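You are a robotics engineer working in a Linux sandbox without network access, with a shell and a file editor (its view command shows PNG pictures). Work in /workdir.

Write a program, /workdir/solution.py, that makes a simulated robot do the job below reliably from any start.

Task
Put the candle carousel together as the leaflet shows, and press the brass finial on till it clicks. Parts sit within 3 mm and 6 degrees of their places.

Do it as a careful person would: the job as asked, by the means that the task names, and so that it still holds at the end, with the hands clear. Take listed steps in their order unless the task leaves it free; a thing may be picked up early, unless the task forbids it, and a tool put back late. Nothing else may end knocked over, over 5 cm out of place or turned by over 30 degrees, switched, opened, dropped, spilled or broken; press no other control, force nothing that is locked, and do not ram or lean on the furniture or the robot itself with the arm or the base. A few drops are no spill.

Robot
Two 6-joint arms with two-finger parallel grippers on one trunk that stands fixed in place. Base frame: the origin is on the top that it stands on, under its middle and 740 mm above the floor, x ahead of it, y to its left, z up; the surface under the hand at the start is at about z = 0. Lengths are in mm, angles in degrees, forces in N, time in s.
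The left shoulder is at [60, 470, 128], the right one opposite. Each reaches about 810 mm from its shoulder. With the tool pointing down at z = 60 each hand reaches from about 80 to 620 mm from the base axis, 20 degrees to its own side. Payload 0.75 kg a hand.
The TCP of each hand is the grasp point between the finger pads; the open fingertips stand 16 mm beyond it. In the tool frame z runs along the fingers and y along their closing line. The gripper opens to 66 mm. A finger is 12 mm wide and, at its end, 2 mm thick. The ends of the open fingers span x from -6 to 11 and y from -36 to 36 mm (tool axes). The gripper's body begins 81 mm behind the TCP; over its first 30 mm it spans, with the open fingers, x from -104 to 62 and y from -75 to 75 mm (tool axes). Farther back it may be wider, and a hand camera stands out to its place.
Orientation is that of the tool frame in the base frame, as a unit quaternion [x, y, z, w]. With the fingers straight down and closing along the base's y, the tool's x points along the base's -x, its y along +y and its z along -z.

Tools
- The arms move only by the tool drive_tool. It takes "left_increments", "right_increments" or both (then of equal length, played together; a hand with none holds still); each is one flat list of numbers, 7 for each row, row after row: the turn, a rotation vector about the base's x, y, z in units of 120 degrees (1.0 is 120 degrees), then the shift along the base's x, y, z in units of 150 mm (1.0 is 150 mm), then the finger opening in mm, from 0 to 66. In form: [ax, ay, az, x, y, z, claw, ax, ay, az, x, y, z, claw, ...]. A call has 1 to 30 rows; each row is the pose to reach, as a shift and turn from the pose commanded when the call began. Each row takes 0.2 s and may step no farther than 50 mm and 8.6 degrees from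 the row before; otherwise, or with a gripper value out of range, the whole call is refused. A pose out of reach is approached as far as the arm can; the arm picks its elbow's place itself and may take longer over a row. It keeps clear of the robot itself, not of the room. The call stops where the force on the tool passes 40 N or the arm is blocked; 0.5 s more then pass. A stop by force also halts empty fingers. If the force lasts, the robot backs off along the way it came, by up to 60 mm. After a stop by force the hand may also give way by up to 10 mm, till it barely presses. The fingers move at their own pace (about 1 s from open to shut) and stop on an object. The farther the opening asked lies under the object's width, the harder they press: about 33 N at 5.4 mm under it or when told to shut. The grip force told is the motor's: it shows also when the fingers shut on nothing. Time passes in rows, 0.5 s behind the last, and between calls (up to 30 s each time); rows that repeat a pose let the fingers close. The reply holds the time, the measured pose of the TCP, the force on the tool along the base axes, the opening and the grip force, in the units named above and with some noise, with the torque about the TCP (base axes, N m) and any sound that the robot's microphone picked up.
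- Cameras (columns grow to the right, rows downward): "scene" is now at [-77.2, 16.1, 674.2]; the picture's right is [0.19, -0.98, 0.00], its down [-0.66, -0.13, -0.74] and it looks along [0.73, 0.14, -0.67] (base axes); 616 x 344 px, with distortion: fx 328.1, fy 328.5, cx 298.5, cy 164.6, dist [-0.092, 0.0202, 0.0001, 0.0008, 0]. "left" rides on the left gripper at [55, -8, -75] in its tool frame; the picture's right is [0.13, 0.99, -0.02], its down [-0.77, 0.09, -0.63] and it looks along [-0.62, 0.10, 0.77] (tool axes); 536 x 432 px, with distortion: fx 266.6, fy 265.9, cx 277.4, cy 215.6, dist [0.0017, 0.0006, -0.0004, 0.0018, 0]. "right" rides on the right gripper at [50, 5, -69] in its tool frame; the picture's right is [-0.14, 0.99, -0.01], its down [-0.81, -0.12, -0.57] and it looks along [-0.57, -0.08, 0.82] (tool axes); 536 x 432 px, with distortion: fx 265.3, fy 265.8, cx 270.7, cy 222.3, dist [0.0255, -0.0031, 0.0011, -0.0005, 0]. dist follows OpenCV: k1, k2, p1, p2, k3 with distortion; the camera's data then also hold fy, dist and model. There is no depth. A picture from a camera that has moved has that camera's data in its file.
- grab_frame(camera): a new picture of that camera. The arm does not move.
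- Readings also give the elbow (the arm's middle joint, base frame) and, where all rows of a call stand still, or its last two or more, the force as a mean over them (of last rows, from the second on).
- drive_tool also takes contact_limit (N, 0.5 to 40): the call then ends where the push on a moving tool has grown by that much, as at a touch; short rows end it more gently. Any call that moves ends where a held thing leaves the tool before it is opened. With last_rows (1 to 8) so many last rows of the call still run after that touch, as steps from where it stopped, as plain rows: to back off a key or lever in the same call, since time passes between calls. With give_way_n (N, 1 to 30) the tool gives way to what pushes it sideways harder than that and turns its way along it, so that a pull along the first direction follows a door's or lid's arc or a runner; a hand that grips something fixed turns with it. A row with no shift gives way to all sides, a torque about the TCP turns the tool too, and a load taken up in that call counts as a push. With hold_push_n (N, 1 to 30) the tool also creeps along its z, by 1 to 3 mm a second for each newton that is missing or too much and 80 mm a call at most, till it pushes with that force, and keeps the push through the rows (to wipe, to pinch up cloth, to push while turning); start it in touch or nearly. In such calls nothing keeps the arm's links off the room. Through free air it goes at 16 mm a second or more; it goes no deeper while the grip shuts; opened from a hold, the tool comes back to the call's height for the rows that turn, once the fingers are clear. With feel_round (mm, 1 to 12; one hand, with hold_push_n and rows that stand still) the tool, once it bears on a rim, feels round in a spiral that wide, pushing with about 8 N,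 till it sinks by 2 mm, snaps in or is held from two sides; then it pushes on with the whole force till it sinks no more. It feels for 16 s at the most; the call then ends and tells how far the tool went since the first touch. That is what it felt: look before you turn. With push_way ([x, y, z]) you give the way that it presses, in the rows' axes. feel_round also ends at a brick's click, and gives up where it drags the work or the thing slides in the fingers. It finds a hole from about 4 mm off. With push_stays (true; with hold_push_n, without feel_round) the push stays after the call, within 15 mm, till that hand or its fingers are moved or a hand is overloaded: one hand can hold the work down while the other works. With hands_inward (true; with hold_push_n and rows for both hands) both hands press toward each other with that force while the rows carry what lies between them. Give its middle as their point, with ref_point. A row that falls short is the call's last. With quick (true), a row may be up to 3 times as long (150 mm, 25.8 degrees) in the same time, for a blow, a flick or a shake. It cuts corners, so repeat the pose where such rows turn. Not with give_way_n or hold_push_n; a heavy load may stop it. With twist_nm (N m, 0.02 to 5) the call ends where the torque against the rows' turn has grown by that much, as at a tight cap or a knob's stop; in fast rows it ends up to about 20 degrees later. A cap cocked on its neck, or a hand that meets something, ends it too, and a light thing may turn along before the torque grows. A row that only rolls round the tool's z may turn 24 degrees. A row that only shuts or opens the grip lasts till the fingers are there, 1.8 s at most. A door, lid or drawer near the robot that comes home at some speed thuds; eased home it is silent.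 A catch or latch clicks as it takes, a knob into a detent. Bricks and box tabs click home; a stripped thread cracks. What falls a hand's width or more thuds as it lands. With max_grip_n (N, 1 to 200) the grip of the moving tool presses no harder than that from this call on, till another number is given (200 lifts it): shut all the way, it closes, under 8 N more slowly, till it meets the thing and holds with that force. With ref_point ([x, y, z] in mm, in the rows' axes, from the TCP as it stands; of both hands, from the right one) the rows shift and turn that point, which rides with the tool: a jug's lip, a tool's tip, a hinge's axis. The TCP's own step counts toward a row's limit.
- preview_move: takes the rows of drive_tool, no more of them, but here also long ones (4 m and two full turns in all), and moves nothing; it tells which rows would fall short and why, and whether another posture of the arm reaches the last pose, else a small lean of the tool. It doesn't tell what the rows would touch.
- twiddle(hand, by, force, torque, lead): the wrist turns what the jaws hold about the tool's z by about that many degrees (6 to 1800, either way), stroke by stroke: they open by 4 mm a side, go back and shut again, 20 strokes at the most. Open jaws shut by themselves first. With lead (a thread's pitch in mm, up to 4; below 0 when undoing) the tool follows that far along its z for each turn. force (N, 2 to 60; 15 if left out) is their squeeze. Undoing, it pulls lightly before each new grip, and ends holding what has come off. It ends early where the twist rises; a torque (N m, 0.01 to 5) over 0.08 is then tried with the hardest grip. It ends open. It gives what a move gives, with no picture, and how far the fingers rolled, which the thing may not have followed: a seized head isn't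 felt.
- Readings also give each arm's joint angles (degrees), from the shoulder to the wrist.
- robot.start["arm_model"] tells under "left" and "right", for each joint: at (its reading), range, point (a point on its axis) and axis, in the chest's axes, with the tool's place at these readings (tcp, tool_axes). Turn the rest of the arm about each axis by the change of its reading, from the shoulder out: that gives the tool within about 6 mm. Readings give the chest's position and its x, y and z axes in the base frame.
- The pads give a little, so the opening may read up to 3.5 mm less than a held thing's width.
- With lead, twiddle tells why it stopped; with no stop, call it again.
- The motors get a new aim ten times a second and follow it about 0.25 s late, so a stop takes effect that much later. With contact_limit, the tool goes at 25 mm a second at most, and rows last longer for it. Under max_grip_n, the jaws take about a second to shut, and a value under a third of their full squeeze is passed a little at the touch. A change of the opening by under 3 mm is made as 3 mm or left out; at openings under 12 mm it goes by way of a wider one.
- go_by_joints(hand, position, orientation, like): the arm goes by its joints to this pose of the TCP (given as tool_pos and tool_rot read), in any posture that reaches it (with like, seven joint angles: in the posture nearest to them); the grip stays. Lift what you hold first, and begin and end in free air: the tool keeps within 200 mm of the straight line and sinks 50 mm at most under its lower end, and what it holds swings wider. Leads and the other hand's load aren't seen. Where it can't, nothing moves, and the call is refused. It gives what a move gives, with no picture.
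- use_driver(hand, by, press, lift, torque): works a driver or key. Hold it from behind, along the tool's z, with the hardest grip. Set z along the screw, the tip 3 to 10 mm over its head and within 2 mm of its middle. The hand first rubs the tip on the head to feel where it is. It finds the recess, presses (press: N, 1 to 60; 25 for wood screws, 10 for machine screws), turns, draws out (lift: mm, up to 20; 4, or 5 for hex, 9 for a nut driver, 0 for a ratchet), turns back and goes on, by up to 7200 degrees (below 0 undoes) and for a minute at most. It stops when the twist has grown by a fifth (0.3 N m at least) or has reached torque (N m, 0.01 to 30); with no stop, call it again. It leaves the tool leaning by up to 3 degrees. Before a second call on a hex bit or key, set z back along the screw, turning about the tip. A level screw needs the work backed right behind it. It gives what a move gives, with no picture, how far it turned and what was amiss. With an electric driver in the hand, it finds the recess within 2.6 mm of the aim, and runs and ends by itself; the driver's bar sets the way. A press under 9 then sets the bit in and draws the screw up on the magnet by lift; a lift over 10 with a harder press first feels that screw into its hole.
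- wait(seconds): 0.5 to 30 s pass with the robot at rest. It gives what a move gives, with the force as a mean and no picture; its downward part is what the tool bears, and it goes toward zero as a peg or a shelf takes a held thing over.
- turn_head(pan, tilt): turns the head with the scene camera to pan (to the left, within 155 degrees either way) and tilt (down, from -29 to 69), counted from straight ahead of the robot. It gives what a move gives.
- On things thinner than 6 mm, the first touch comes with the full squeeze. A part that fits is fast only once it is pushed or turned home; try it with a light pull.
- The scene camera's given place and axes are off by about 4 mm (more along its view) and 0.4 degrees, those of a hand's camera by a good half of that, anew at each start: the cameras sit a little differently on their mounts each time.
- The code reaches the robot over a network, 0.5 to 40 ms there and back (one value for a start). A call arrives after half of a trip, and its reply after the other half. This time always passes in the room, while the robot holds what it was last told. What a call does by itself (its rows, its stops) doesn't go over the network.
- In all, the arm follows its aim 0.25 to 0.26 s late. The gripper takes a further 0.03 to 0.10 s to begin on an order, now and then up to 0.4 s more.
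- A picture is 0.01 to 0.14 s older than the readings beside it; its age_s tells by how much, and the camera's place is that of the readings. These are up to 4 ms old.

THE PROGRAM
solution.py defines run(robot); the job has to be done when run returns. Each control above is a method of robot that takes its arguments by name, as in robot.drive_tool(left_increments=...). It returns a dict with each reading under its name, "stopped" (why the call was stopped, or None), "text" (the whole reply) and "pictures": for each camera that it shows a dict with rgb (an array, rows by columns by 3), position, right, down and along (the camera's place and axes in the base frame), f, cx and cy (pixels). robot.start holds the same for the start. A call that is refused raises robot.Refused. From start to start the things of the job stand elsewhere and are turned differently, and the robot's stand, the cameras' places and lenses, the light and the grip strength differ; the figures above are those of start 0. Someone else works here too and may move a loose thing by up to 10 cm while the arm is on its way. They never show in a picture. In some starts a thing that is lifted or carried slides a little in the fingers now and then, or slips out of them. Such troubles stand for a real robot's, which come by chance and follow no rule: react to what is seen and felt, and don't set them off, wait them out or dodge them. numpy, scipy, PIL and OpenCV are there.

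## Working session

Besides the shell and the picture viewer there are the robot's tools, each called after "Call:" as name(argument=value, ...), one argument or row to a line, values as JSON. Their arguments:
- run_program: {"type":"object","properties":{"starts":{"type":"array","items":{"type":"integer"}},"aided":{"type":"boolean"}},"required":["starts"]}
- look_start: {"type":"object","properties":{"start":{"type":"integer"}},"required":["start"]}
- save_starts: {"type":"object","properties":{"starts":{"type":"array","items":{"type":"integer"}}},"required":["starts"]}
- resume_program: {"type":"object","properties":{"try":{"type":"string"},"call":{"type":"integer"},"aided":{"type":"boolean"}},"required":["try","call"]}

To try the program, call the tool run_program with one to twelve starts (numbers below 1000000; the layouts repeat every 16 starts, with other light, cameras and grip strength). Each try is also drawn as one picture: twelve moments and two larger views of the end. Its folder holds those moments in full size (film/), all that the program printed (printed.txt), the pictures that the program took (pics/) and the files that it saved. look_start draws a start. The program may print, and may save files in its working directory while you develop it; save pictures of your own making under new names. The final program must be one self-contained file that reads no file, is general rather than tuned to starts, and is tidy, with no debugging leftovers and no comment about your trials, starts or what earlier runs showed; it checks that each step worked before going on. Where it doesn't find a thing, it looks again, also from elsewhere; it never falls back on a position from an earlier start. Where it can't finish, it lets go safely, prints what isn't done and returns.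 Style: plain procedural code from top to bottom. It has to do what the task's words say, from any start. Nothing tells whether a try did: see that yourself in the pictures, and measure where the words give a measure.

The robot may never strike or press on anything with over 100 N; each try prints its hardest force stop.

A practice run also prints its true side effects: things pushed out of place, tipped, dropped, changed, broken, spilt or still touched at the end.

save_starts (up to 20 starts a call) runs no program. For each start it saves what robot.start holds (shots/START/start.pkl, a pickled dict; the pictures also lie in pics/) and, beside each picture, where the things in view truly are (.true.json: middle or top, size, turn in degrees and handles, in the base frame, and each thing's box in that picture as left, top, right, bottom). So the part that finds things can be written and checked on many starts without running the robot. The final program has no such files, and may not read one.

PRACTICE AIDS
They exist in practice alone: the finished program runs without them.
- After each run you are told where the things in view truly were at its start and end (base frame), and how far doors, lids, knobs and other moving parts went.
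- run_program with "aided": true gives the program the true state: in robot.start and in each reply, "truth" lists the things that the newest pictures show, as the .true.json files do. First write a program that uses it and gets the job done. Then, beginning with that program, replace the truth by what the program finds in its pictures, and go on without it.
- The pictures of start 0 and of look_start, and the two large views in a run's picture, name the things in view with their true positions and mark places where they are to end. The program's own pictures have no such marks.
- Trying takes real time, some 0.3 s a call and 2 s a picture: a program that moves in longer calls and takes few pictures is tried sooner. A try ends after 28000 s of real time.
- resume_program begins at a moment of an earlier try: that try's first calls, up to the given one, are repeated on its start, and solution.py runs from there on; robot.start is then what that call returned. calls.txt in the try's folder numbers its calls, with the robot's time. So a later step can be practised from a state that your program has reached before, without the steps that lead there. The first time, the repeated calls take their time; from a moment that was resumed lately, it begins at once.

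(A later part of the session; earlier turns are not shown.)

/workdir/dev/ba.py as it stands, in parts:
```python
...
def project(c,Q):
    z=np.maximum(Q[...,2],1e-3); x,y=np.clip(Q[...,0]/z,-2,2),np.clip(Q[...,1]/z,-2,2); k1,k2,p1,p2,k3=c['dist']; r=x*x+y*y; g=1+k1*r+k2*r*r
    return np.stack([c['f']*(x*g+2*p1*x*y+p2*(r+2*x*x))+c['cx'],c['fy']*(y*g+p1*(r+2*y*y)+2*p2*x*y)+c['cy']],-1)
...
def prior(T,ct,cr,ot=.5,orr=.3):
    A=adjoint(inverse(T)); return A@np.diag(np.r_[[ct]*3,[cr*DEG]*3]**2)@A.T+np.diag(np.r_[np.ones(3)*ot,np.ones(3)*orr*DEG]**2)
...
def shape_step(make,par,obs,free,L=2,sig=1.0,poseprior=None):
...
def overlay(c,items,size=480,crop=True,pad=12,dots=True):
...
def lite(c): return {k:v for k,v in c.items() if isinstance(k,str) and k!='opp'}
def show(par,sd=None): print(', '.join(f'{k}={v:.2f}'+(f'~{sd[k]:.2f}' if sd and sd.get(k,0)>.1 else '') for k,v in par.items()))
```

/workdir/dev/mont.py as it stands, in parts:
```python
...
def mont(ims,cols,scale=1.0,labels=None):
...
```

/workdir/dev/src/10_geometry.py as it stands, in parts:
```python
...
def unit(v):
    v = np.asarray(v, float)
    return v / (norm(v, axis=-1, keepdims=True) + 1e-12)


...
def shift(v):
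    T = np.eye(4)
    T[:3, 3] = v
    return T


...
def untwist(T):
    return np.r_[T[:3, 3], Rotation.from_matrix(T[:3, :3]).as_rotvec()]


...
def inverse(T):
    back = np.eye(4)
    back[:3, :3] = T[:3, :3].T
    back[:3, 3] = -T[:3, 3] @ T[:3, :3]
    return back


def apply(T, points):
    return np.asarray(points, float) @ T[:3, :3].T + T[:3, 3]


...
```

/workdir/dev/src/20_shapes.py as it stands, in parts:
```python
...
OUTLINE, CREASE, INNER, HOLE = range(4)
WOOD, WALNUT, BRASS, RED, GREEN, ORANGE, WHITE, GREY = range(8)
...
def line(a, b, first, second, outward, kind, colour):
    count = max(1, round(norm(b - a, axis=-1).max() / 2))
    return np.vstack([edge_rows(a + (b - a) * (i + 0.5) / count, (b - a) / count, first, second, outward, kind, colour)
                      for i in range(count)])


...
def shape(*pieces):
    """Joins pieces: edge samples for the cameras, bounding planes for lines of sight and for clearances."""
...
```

View /workdir/tmp/a.png

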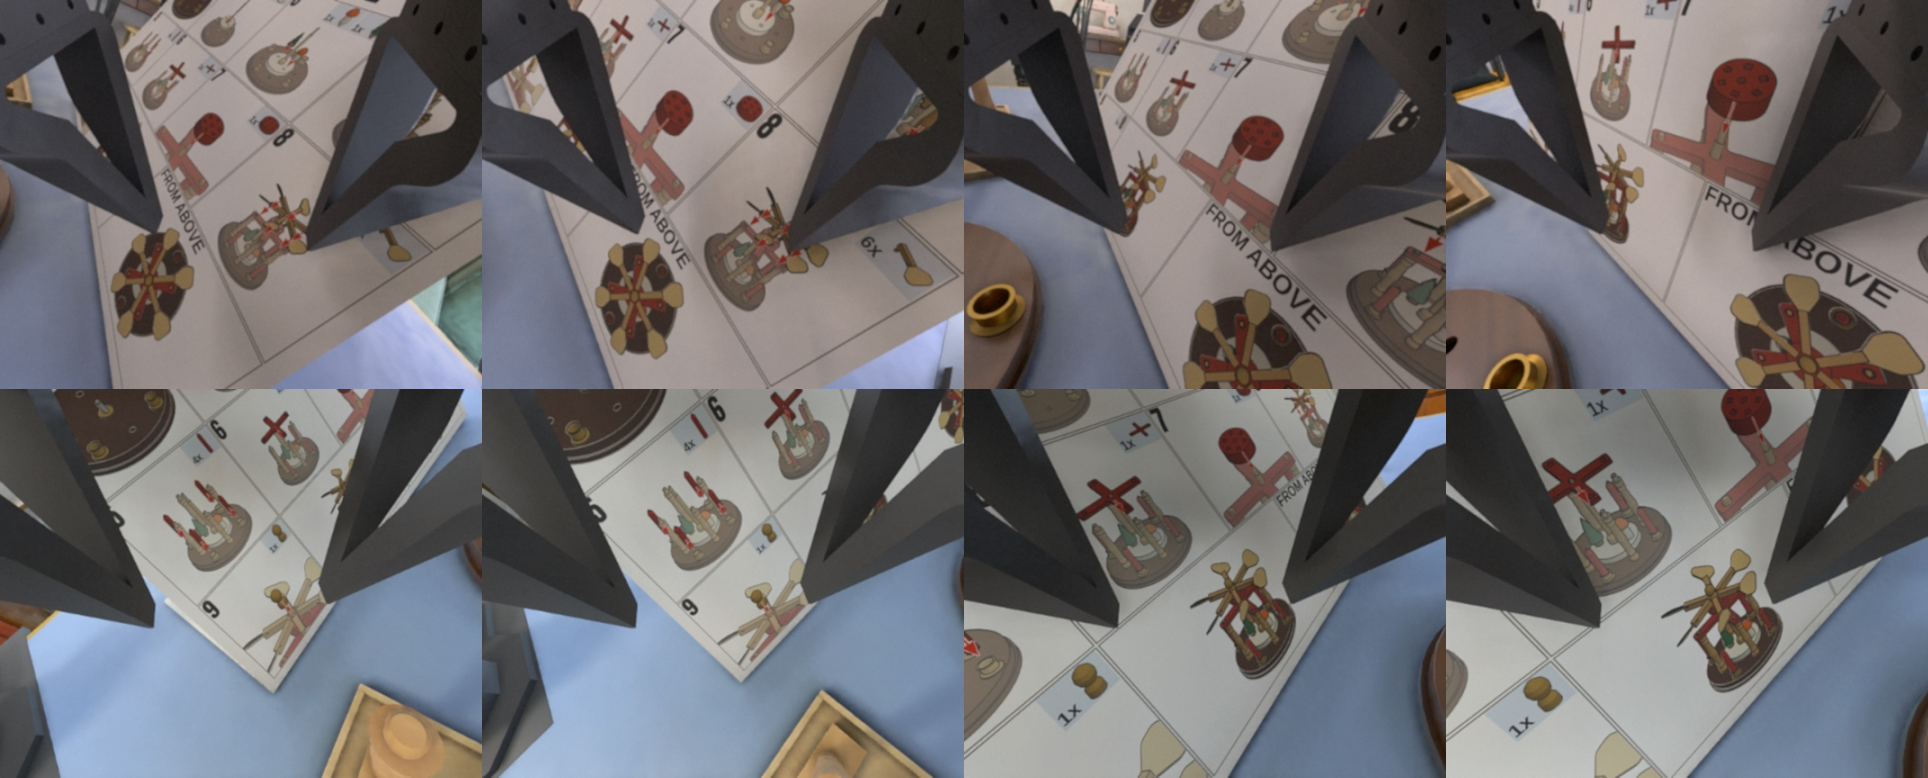

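```bash
cd /workdir
cat dev/m_base.py dev/m_base2.py; sed -n 1,14p dev/cal.py; python dev/m_finger.py 2>&1 | cut -c1-330 | tail -4
```

```text
from ba import *
def mk(p):
    g=Record(**p); H=g.H
    P=[lathe([(105,0),(105,g.z0),(g.R1,g.z1),(g.Rt,g.z2),(g.Rt,H)],WALNUT),lathe([(g.wr,H),(g.wr,H+g.wh)],BRASS),lathe([(g.pr,H+g.wh),(g.pr,g.pz),(g.pr2,g.top)],GREY)]
    for d in spokes(4): P+=[lathe([(g.fr,H),(g.fr,H+g.fh),(g.cr,H+g.fh2),(g.cr2,H+g.ch)],BRASS,d*g.cR),hole(g.ci,d*g.cR+Z*(H+g.ch))]
    for d in spokes(4,.5): P+=[hole(g.hr,d*g.hR+Z*H)]
    return shape(*P)
par=dict(Rt=104,H=23.1,z0=6.1,R1=100.1,z1=10.2,z2=14.1,wr=12.2,wh=2.1,pr=4.05,pz=41.3,pr2=2.7,top=44,fr=13.2,fh=2.1,fh2=4.2,cr=9.4,cr2=10.8,ch=15.6,cR=88,ci=8.25,hr=5.2,hR=68)
if __name__=='__main__':
    sh=mk(par); obs=[]
    for s in (0,14,15):
        d=pickle.load(open(f'/workdir/runs/009_start{s}/log.pkl','rb')); fingermasks([e for e in d['log'] if e[2]])
        for i,e in enumerate(d['log']):
            if e[0] not in('cal','step') or not e[2]: continue
            c=e[2]; T0=inverse(camU(c,SC[s]))@truthT(d['start']['truth'][0],(0,0,22),SC[s]); S=prior(T0,6,2.5)
            T,q,n=fit(c,sh,T0,S)
            if q>.4: obs.append(dict(c=lite(c),T=T,T0=T0,S=S,s=s,i=i,r=e[3],h=e[1],name=e[0],cmd=e[4]))
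            c.clear()
    print(len(obs))
    pickle.dump((par,obs),open('/workdir/tmp/base.pkl','wb'))
    el=lambda o:(lambda e:e[2]/norm(e[:2])+norm(e)/600)(inverse(o['T'])[:3,3])
    ims=[]
    for o in sorted(obs,key=el)[:3]: ims.append(overlay(o['c'],[(sh,o['T'],())],640,dots=False)[100:540])
    d=pickle.load(open(f'/workdir/runs/009_start0/log.pkl','rb'))
    g=[np.clip(e[2]['rgb'][::-1,::-1,::-1]*1.5,0,255).astype(np.uint8) for e in d['log'] if e[0]=='grip']
    cv2.imwrite('/workdir/tmp/a.png',mont(ims+[cv2.resize(x[:368],(640,440)) for x in g[:6]],3))
    st=[e for e in d['log'] if e[0]=='step' and e[1]=='left']; p0=st[0][4][0]; a=heading(st[1][4][0]-p0); M=turn(Z,a)[:3,:3]
    for k in range(3): print([(round(float((e[4][0]-p0)@M[:,k])),round(float((e[3]['left_tool_pos']-p0)@M[:,k]),1)) for e in st[k*21:k*21+22]])
from ba import *
def mk(p):
    g=Record(**p); H=g.H
    P=[lathe([(g.R0,0),(g.R0,g.z0),(g.Rt,g.z1),(g.Rt,H)],WALNUT),lathe([(g.wr,H),(g.wr,H+g.wh)],BRASS),lathe([(g.pr,H+g.wh),(g.pr,g.pz),(g.pr2,g.top)],GREY)]
    for d in spokes(4): P+=[lathe([(g.fr,H),(g.fr,H+g.fh),(g.cr,H+g.fh2),(g.cr,H+g.ch-2.1),(g.cr2,H+g.ch)],BRASS,d*g.cR),hole(g.ci,d*g.cR+Z*(H+g.ch))]
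    for d in spokes(4,.5): P+=[hole(g.hr,d*g.hR+Z*H)]
    return shape(*P)
if __name__=='__main__':
    par,obs=pickle.load(open('/workdir/tmp/base.pkl','rb'))
    del par['R1'],par['z2']; par.update(R0=107,z0=7.1,z1=10.1,cr=10)
    cal=[o for o in obs if o['name']=='cal'][::2]
    for L in (4,3,3,2,2,2,2):
        r,sd=shape_step(mk,par,cal,[k for k in par if k!='Rt'],L); print(round(r,3),end=' ')
    show(par,sd); k=105/par['R0']; par={a:b*k for a,b in par.items()}; show(par); sh=mk(par)
    for o in obs:
        o['T'][:3,3]*=k; o['T'],q,n=fit(o['c'],sh,o['T'],o['S'],co=False); o['c']=lite(o['c']); o['q']=q
    pickle.dump((par,obs),open('/workdir/tmp/base2.pkl','wb'))
from ba import *
import kin
from scipy.optimize import least_squares
np.set_printoptions(precision=2,suppress=True,linewidth=160)
par,obs=pickle.load(open('/workdir/tmp/base2.pkl','rb'))
def chain(h,q):
    s=1 if h=='right' else -1; F=[shift(kin.SH[h])@turn(Z,s*q[0])]
    F.append(F[-1]@turn(Y,q[1])); F.append(F[-1]@shift([59.55,0,300])@turn(Y,q[2])); F.append(F[-1]@shift([0,0,300])@turn(Z,s*q[3])); F.append(F[-1]@turn(Y,q[4])); F.append(F[-1]@turn(Z,s*q[5])); F.append(F[-1]@shift([0,0,199.8]))
    return F
def grav(h,q):
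    F=chain(h,q); s=1 if h=='right' else -1
    ms=[(1,.8,apply(F[1],[20,0,230])),(2,.5,apply(F[2],[0,0,130])),(3,.4,apply(F[3],[0,0,-50])),(4,.12,apply(F[4],[0,0,50])),(5,.6,apply(F[5],[-10,0,95]))]
    ax=[Z*s,Y,Y,Z*s,Y,Z*s]
    return np.array([sum((F[j][:3,:3]@ax[j])@np.cross(p-F[j][:3,3],-Z*m*9.81e-3) for k,m,p in ms if k>=j) for j in range(6)])
2.54 1.95 0.81 0.57 0.55 0.46 0.5 0.46 0.51 r0=-18.89~0.65, r1=20.67~1.00, d0=-4.14~1.00, d1=-1.88~1.00, ry=2.39~0.63, rt=26.17~1.00, t0=-3.56~0.65, t1=8.07~1.00, ty=3.14~0.59, tt=-1.90~1.00, tz=17.57~0.98
[('0c30', 50.0, [0.1, -0.0, 0.1]), ('0c31', 29.9, [0.2, -0.7, 0.3]), ('0c32', 15.0, [0.3, 0.2, 0.1]), ('0c63', 50.0, [-0.2, -0.5, 0.0]), ('0c64', 29.9, [0.4, -0.6, 0.2]), ('0c65', 15.0, [0.3, -0.2, 0.1]), ('14c30', 49.9, [0.0, -0.5, 0.2]), ('14c31', 30.0, [0.2, -0.1, 0.1]), ('14c32', 15.0, [0.2, -0.4, 0.1])]
2.5 1.89 1.39 0.83 0.66 0.82 0.35 0.37 0.41 r0=-21.14~0.97, r1=16.22~0.68, d0=-1.73~0.97, d1=-4.81~1.00, ry=3.14~0.71, rt=23.72~0.83, t0=-0.19~1.00, t1=8.82~0.73, ty=0.62~0.77, tt=-1.19~0.99, tz=17.04~1.00
[('0c30', 50.0, [0.1, 0.9, 0.2]), ('0c31', 29.9, [-0.3, -1.6, -0.3]), ('0c32', 15.0, [-0.1, 0.8, -0.1]), ('0c63', 50.0, [-0.2, -0.8, -0.4]), ('0c64', 29.9, [0.0, 1.4, 0.3]), ('0c65', 15.0, [0.1, 0.8, 0.2]), ('14c30', 49.9, [-0.4, 0.2, -0.2]), ('14c31', 30.0, [0.1, 0.6, 0.1]), ('14c32', 15.0, [0.1, 0.7, 0.1])]
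```

View /workdir/tmp/a.png

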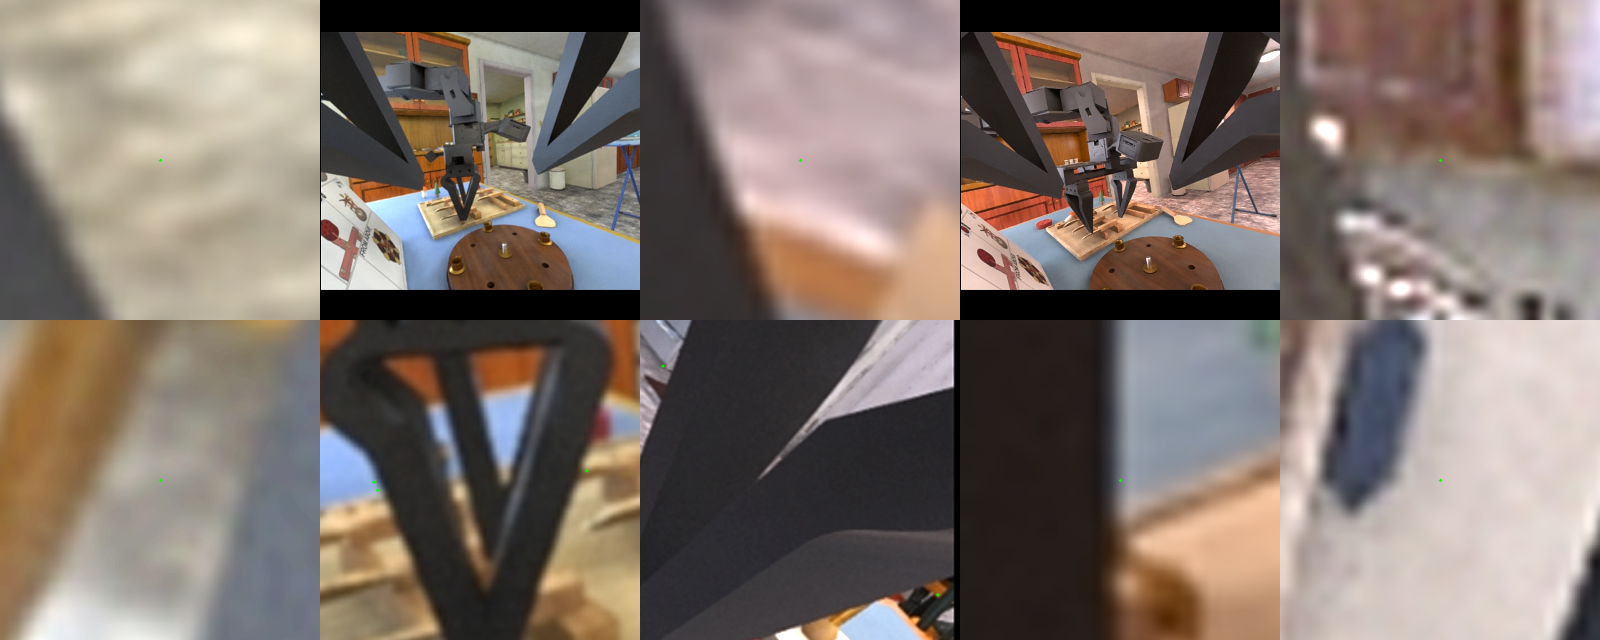

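```bash
cd /workdir && cat > tmp/v.py <<'E'
import sys; sys.path.insert(0,'dev')
from vw import *
ims=[]
for i in ('0c10','0c31','0c32','14c50','15c30','15c64'):
    c=VI[i]; g=c['r'][c['h']+'_finger_gap']; T=inverse(c['W'])@c['tool']
    im=np.ascontiguousarray(np.clip((c['rgb'][...,::-1]/255.)**.6*255,0,255).astype(np.uint8))
    for sg in (1,-1):
        for p in ([-2,0,16],[8,1,16],[-14,2.5,-15],[17,2.5,-15],[17,17,-15]):
            u=project(c,apply(T,np.array([p[0],sg*(p[1]+g/2),p[2]]))); cv2.circle(im,tuple(u.round().astype(int).tolist()),2,(0,0,255),-1)
    ims.append(np.ascontiguousarray(im[::-1,::-1]))
cv2.imwrite('tmp/a.png',mont(ims,3))
E
python tmp/v.py
```

```text
(no output)
```

View /workdir/tmp/a.png

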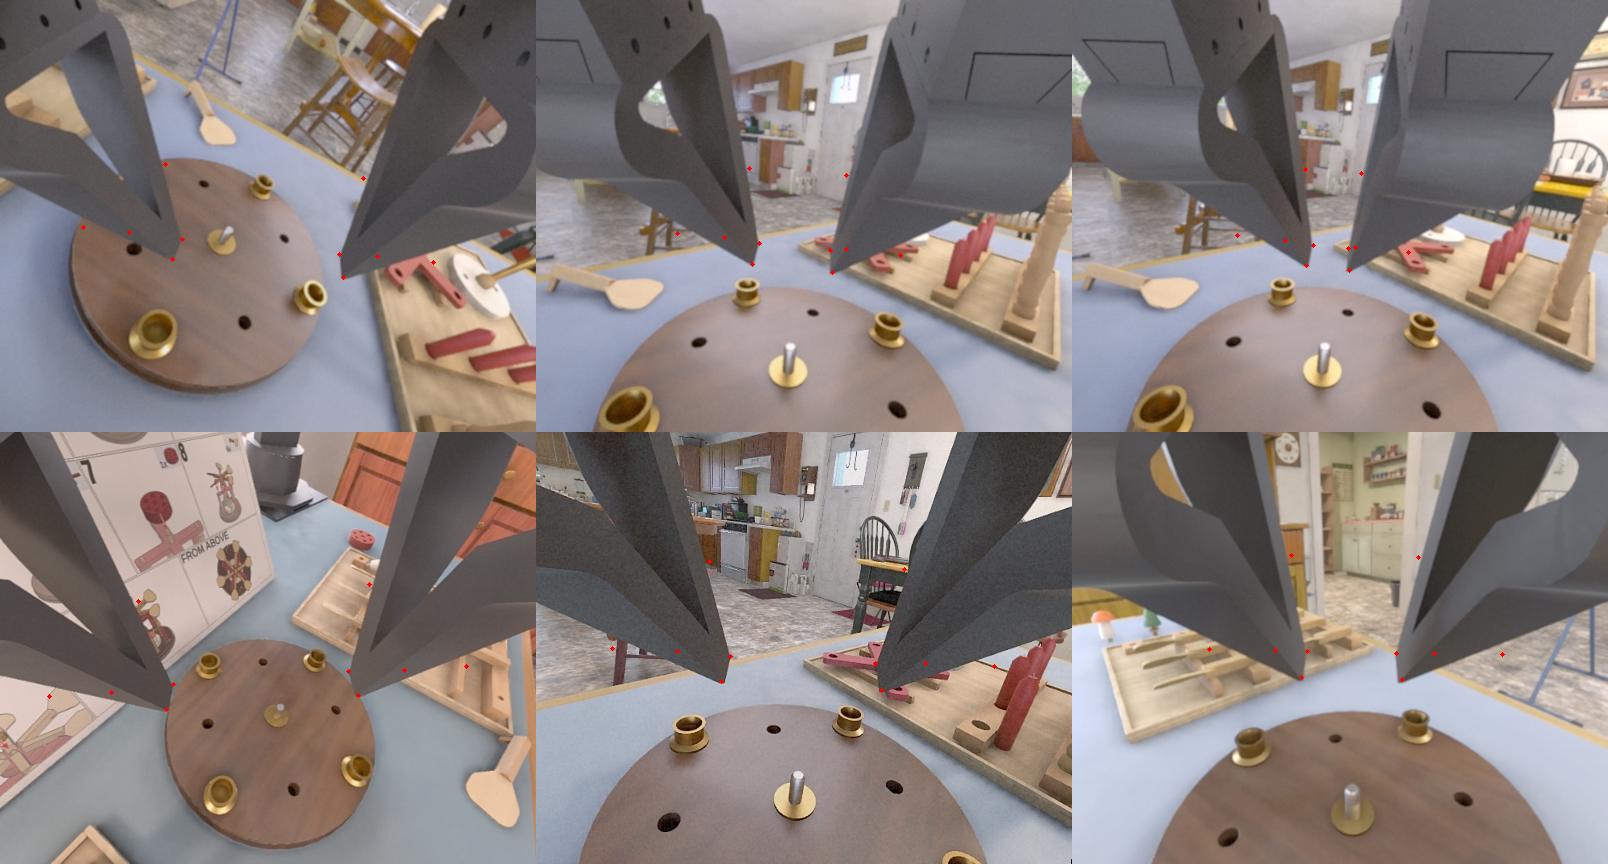

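```bash
cd /workdir && cat > dev/m_finger.py <<'E'
from vw import *
def mk(p,sg):
    g=Record(**p); m=np.array([1,sg,1]); up=unit([.6,0,-.8])
    A,B,C,D,E=(np.array(v)*m for v in ((g.ax,g.ay,-40),(g.bx,g.by,g.tz),(g.cx,g.by,g.tz),(g.cx,g.dy,g.tz),(g.ex,g.ey,-15)))
    e=np.vstack([line(a,b,up,up,o,CREASE,GREY) for a,b,o in ((A,B,-Y*sg),(B,C,-Y*sg),(D,E,X))])
    return shape((e,[np.array(list(product((0,1),repeat=3)))-500.]))
if __name__=='__main__':
    ims=[]; par=dict(ax=-21,ay=5,bx=-2,by=0,tz=16,cx=8,dy=1,ex=16,ey=16); obs=[]
    for c in V:
      for sg in (1,-1):
        if c['name']=='gap' or c['id'][-3:] in ('c10','c50','s11') or c['id'][-2:]=='s5':
            if c['r'][c['h']+'_finger_gap']<20: continue
            T=inverse(c['W'])@c['tool']@shift(Y*sg*c['r'][c['h']+'_finger_gap']/2)
        else: continue
        c=lite(c); c.pop('mask',0)
        if sg<0:
            F=np.diag([-1,1,1,1.]); T=F@T@np.diag([1,-1,1,1.]); c['rgb']=np.ascontiguousarray(c['rgb'][:,::-1]); c['cx']=535-c['cx']; c['dist']=c['dist']*[1,1,1,-1,1]
        obs.append(dict(c=c,T=T,T0=T,S=prior(T,.4,.05,.05,.05),sg=sg))
    for L in (10,8,6,4,4,3,3,2,2):
        r,sd=shape_step(lambda p:mk(p,1),par,obs,list(par),L); print(round(r,2),end=' ')
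    show(par,sd); sh=mk(par,1)
    for o in obs[1::7][:10]: ims.append(overlay(o['c'],[(sh,o['T'],())],250))
    for sg in (1,-1):
        d=np.array([untwist(inverse(o['T0'])@o['T'])[:3] for o in obs if o['sg']==sg]); print(d.mean(0),d.std(0))
    cv2.imwrite('/workdir/tmp/a.png',mont(ims,5))
E
python dev/m_finger.py
cat > tmp/v.py <<'E'
import sys; sys.path.insert(0,'dev')
from m_base2 import *
par,obs=pickle.load(open('/workdir/tmp/base2.pkl','rb'))
cal=[o for o in obs if o['name']=='cal'][::2]
for L in (3,2,2,2,2):
    r,sd=shape_step(mk,par,cal,[k for k in par if k!='R0'],L); print(round(r,3),end=' ')
show(par,sd)
E
python tmp/v.py
```

```text
1.44 0.61 0.33 0.26 0.26 0.23 0.23 0.2 0.2 ax=-21.49~0.41, ay=5.58~0.18, bx=-1.26~0.27, by=-0.13~0.14, tz=15.61~0.44, cx=8.61~0.28, dy=2.10~0.59, ex=14.66~0.24, ey=15.78~0.59
[ 0.01  0.08 -0.02] [0.23 0.13 0.07]
[-0.01 -0.08  0.02] [0.22 0.13 0.13]
0.393 0.286 0.282 0.28 0.28 Rt=101.94, H=20.99, z0=8.12, z1=8.48, wr=11.87, wh=2.23, pr=4.00, pz=34.11~0.53, pr2=2.67, top=41.15, fr=12.91, fh=2.25, fh2=4.20, cr=9.49, cr2=10.52, ch=15.20, cR=86.11, ci=8.27, hr=5.38, hR=66.56, R0=105.00
```

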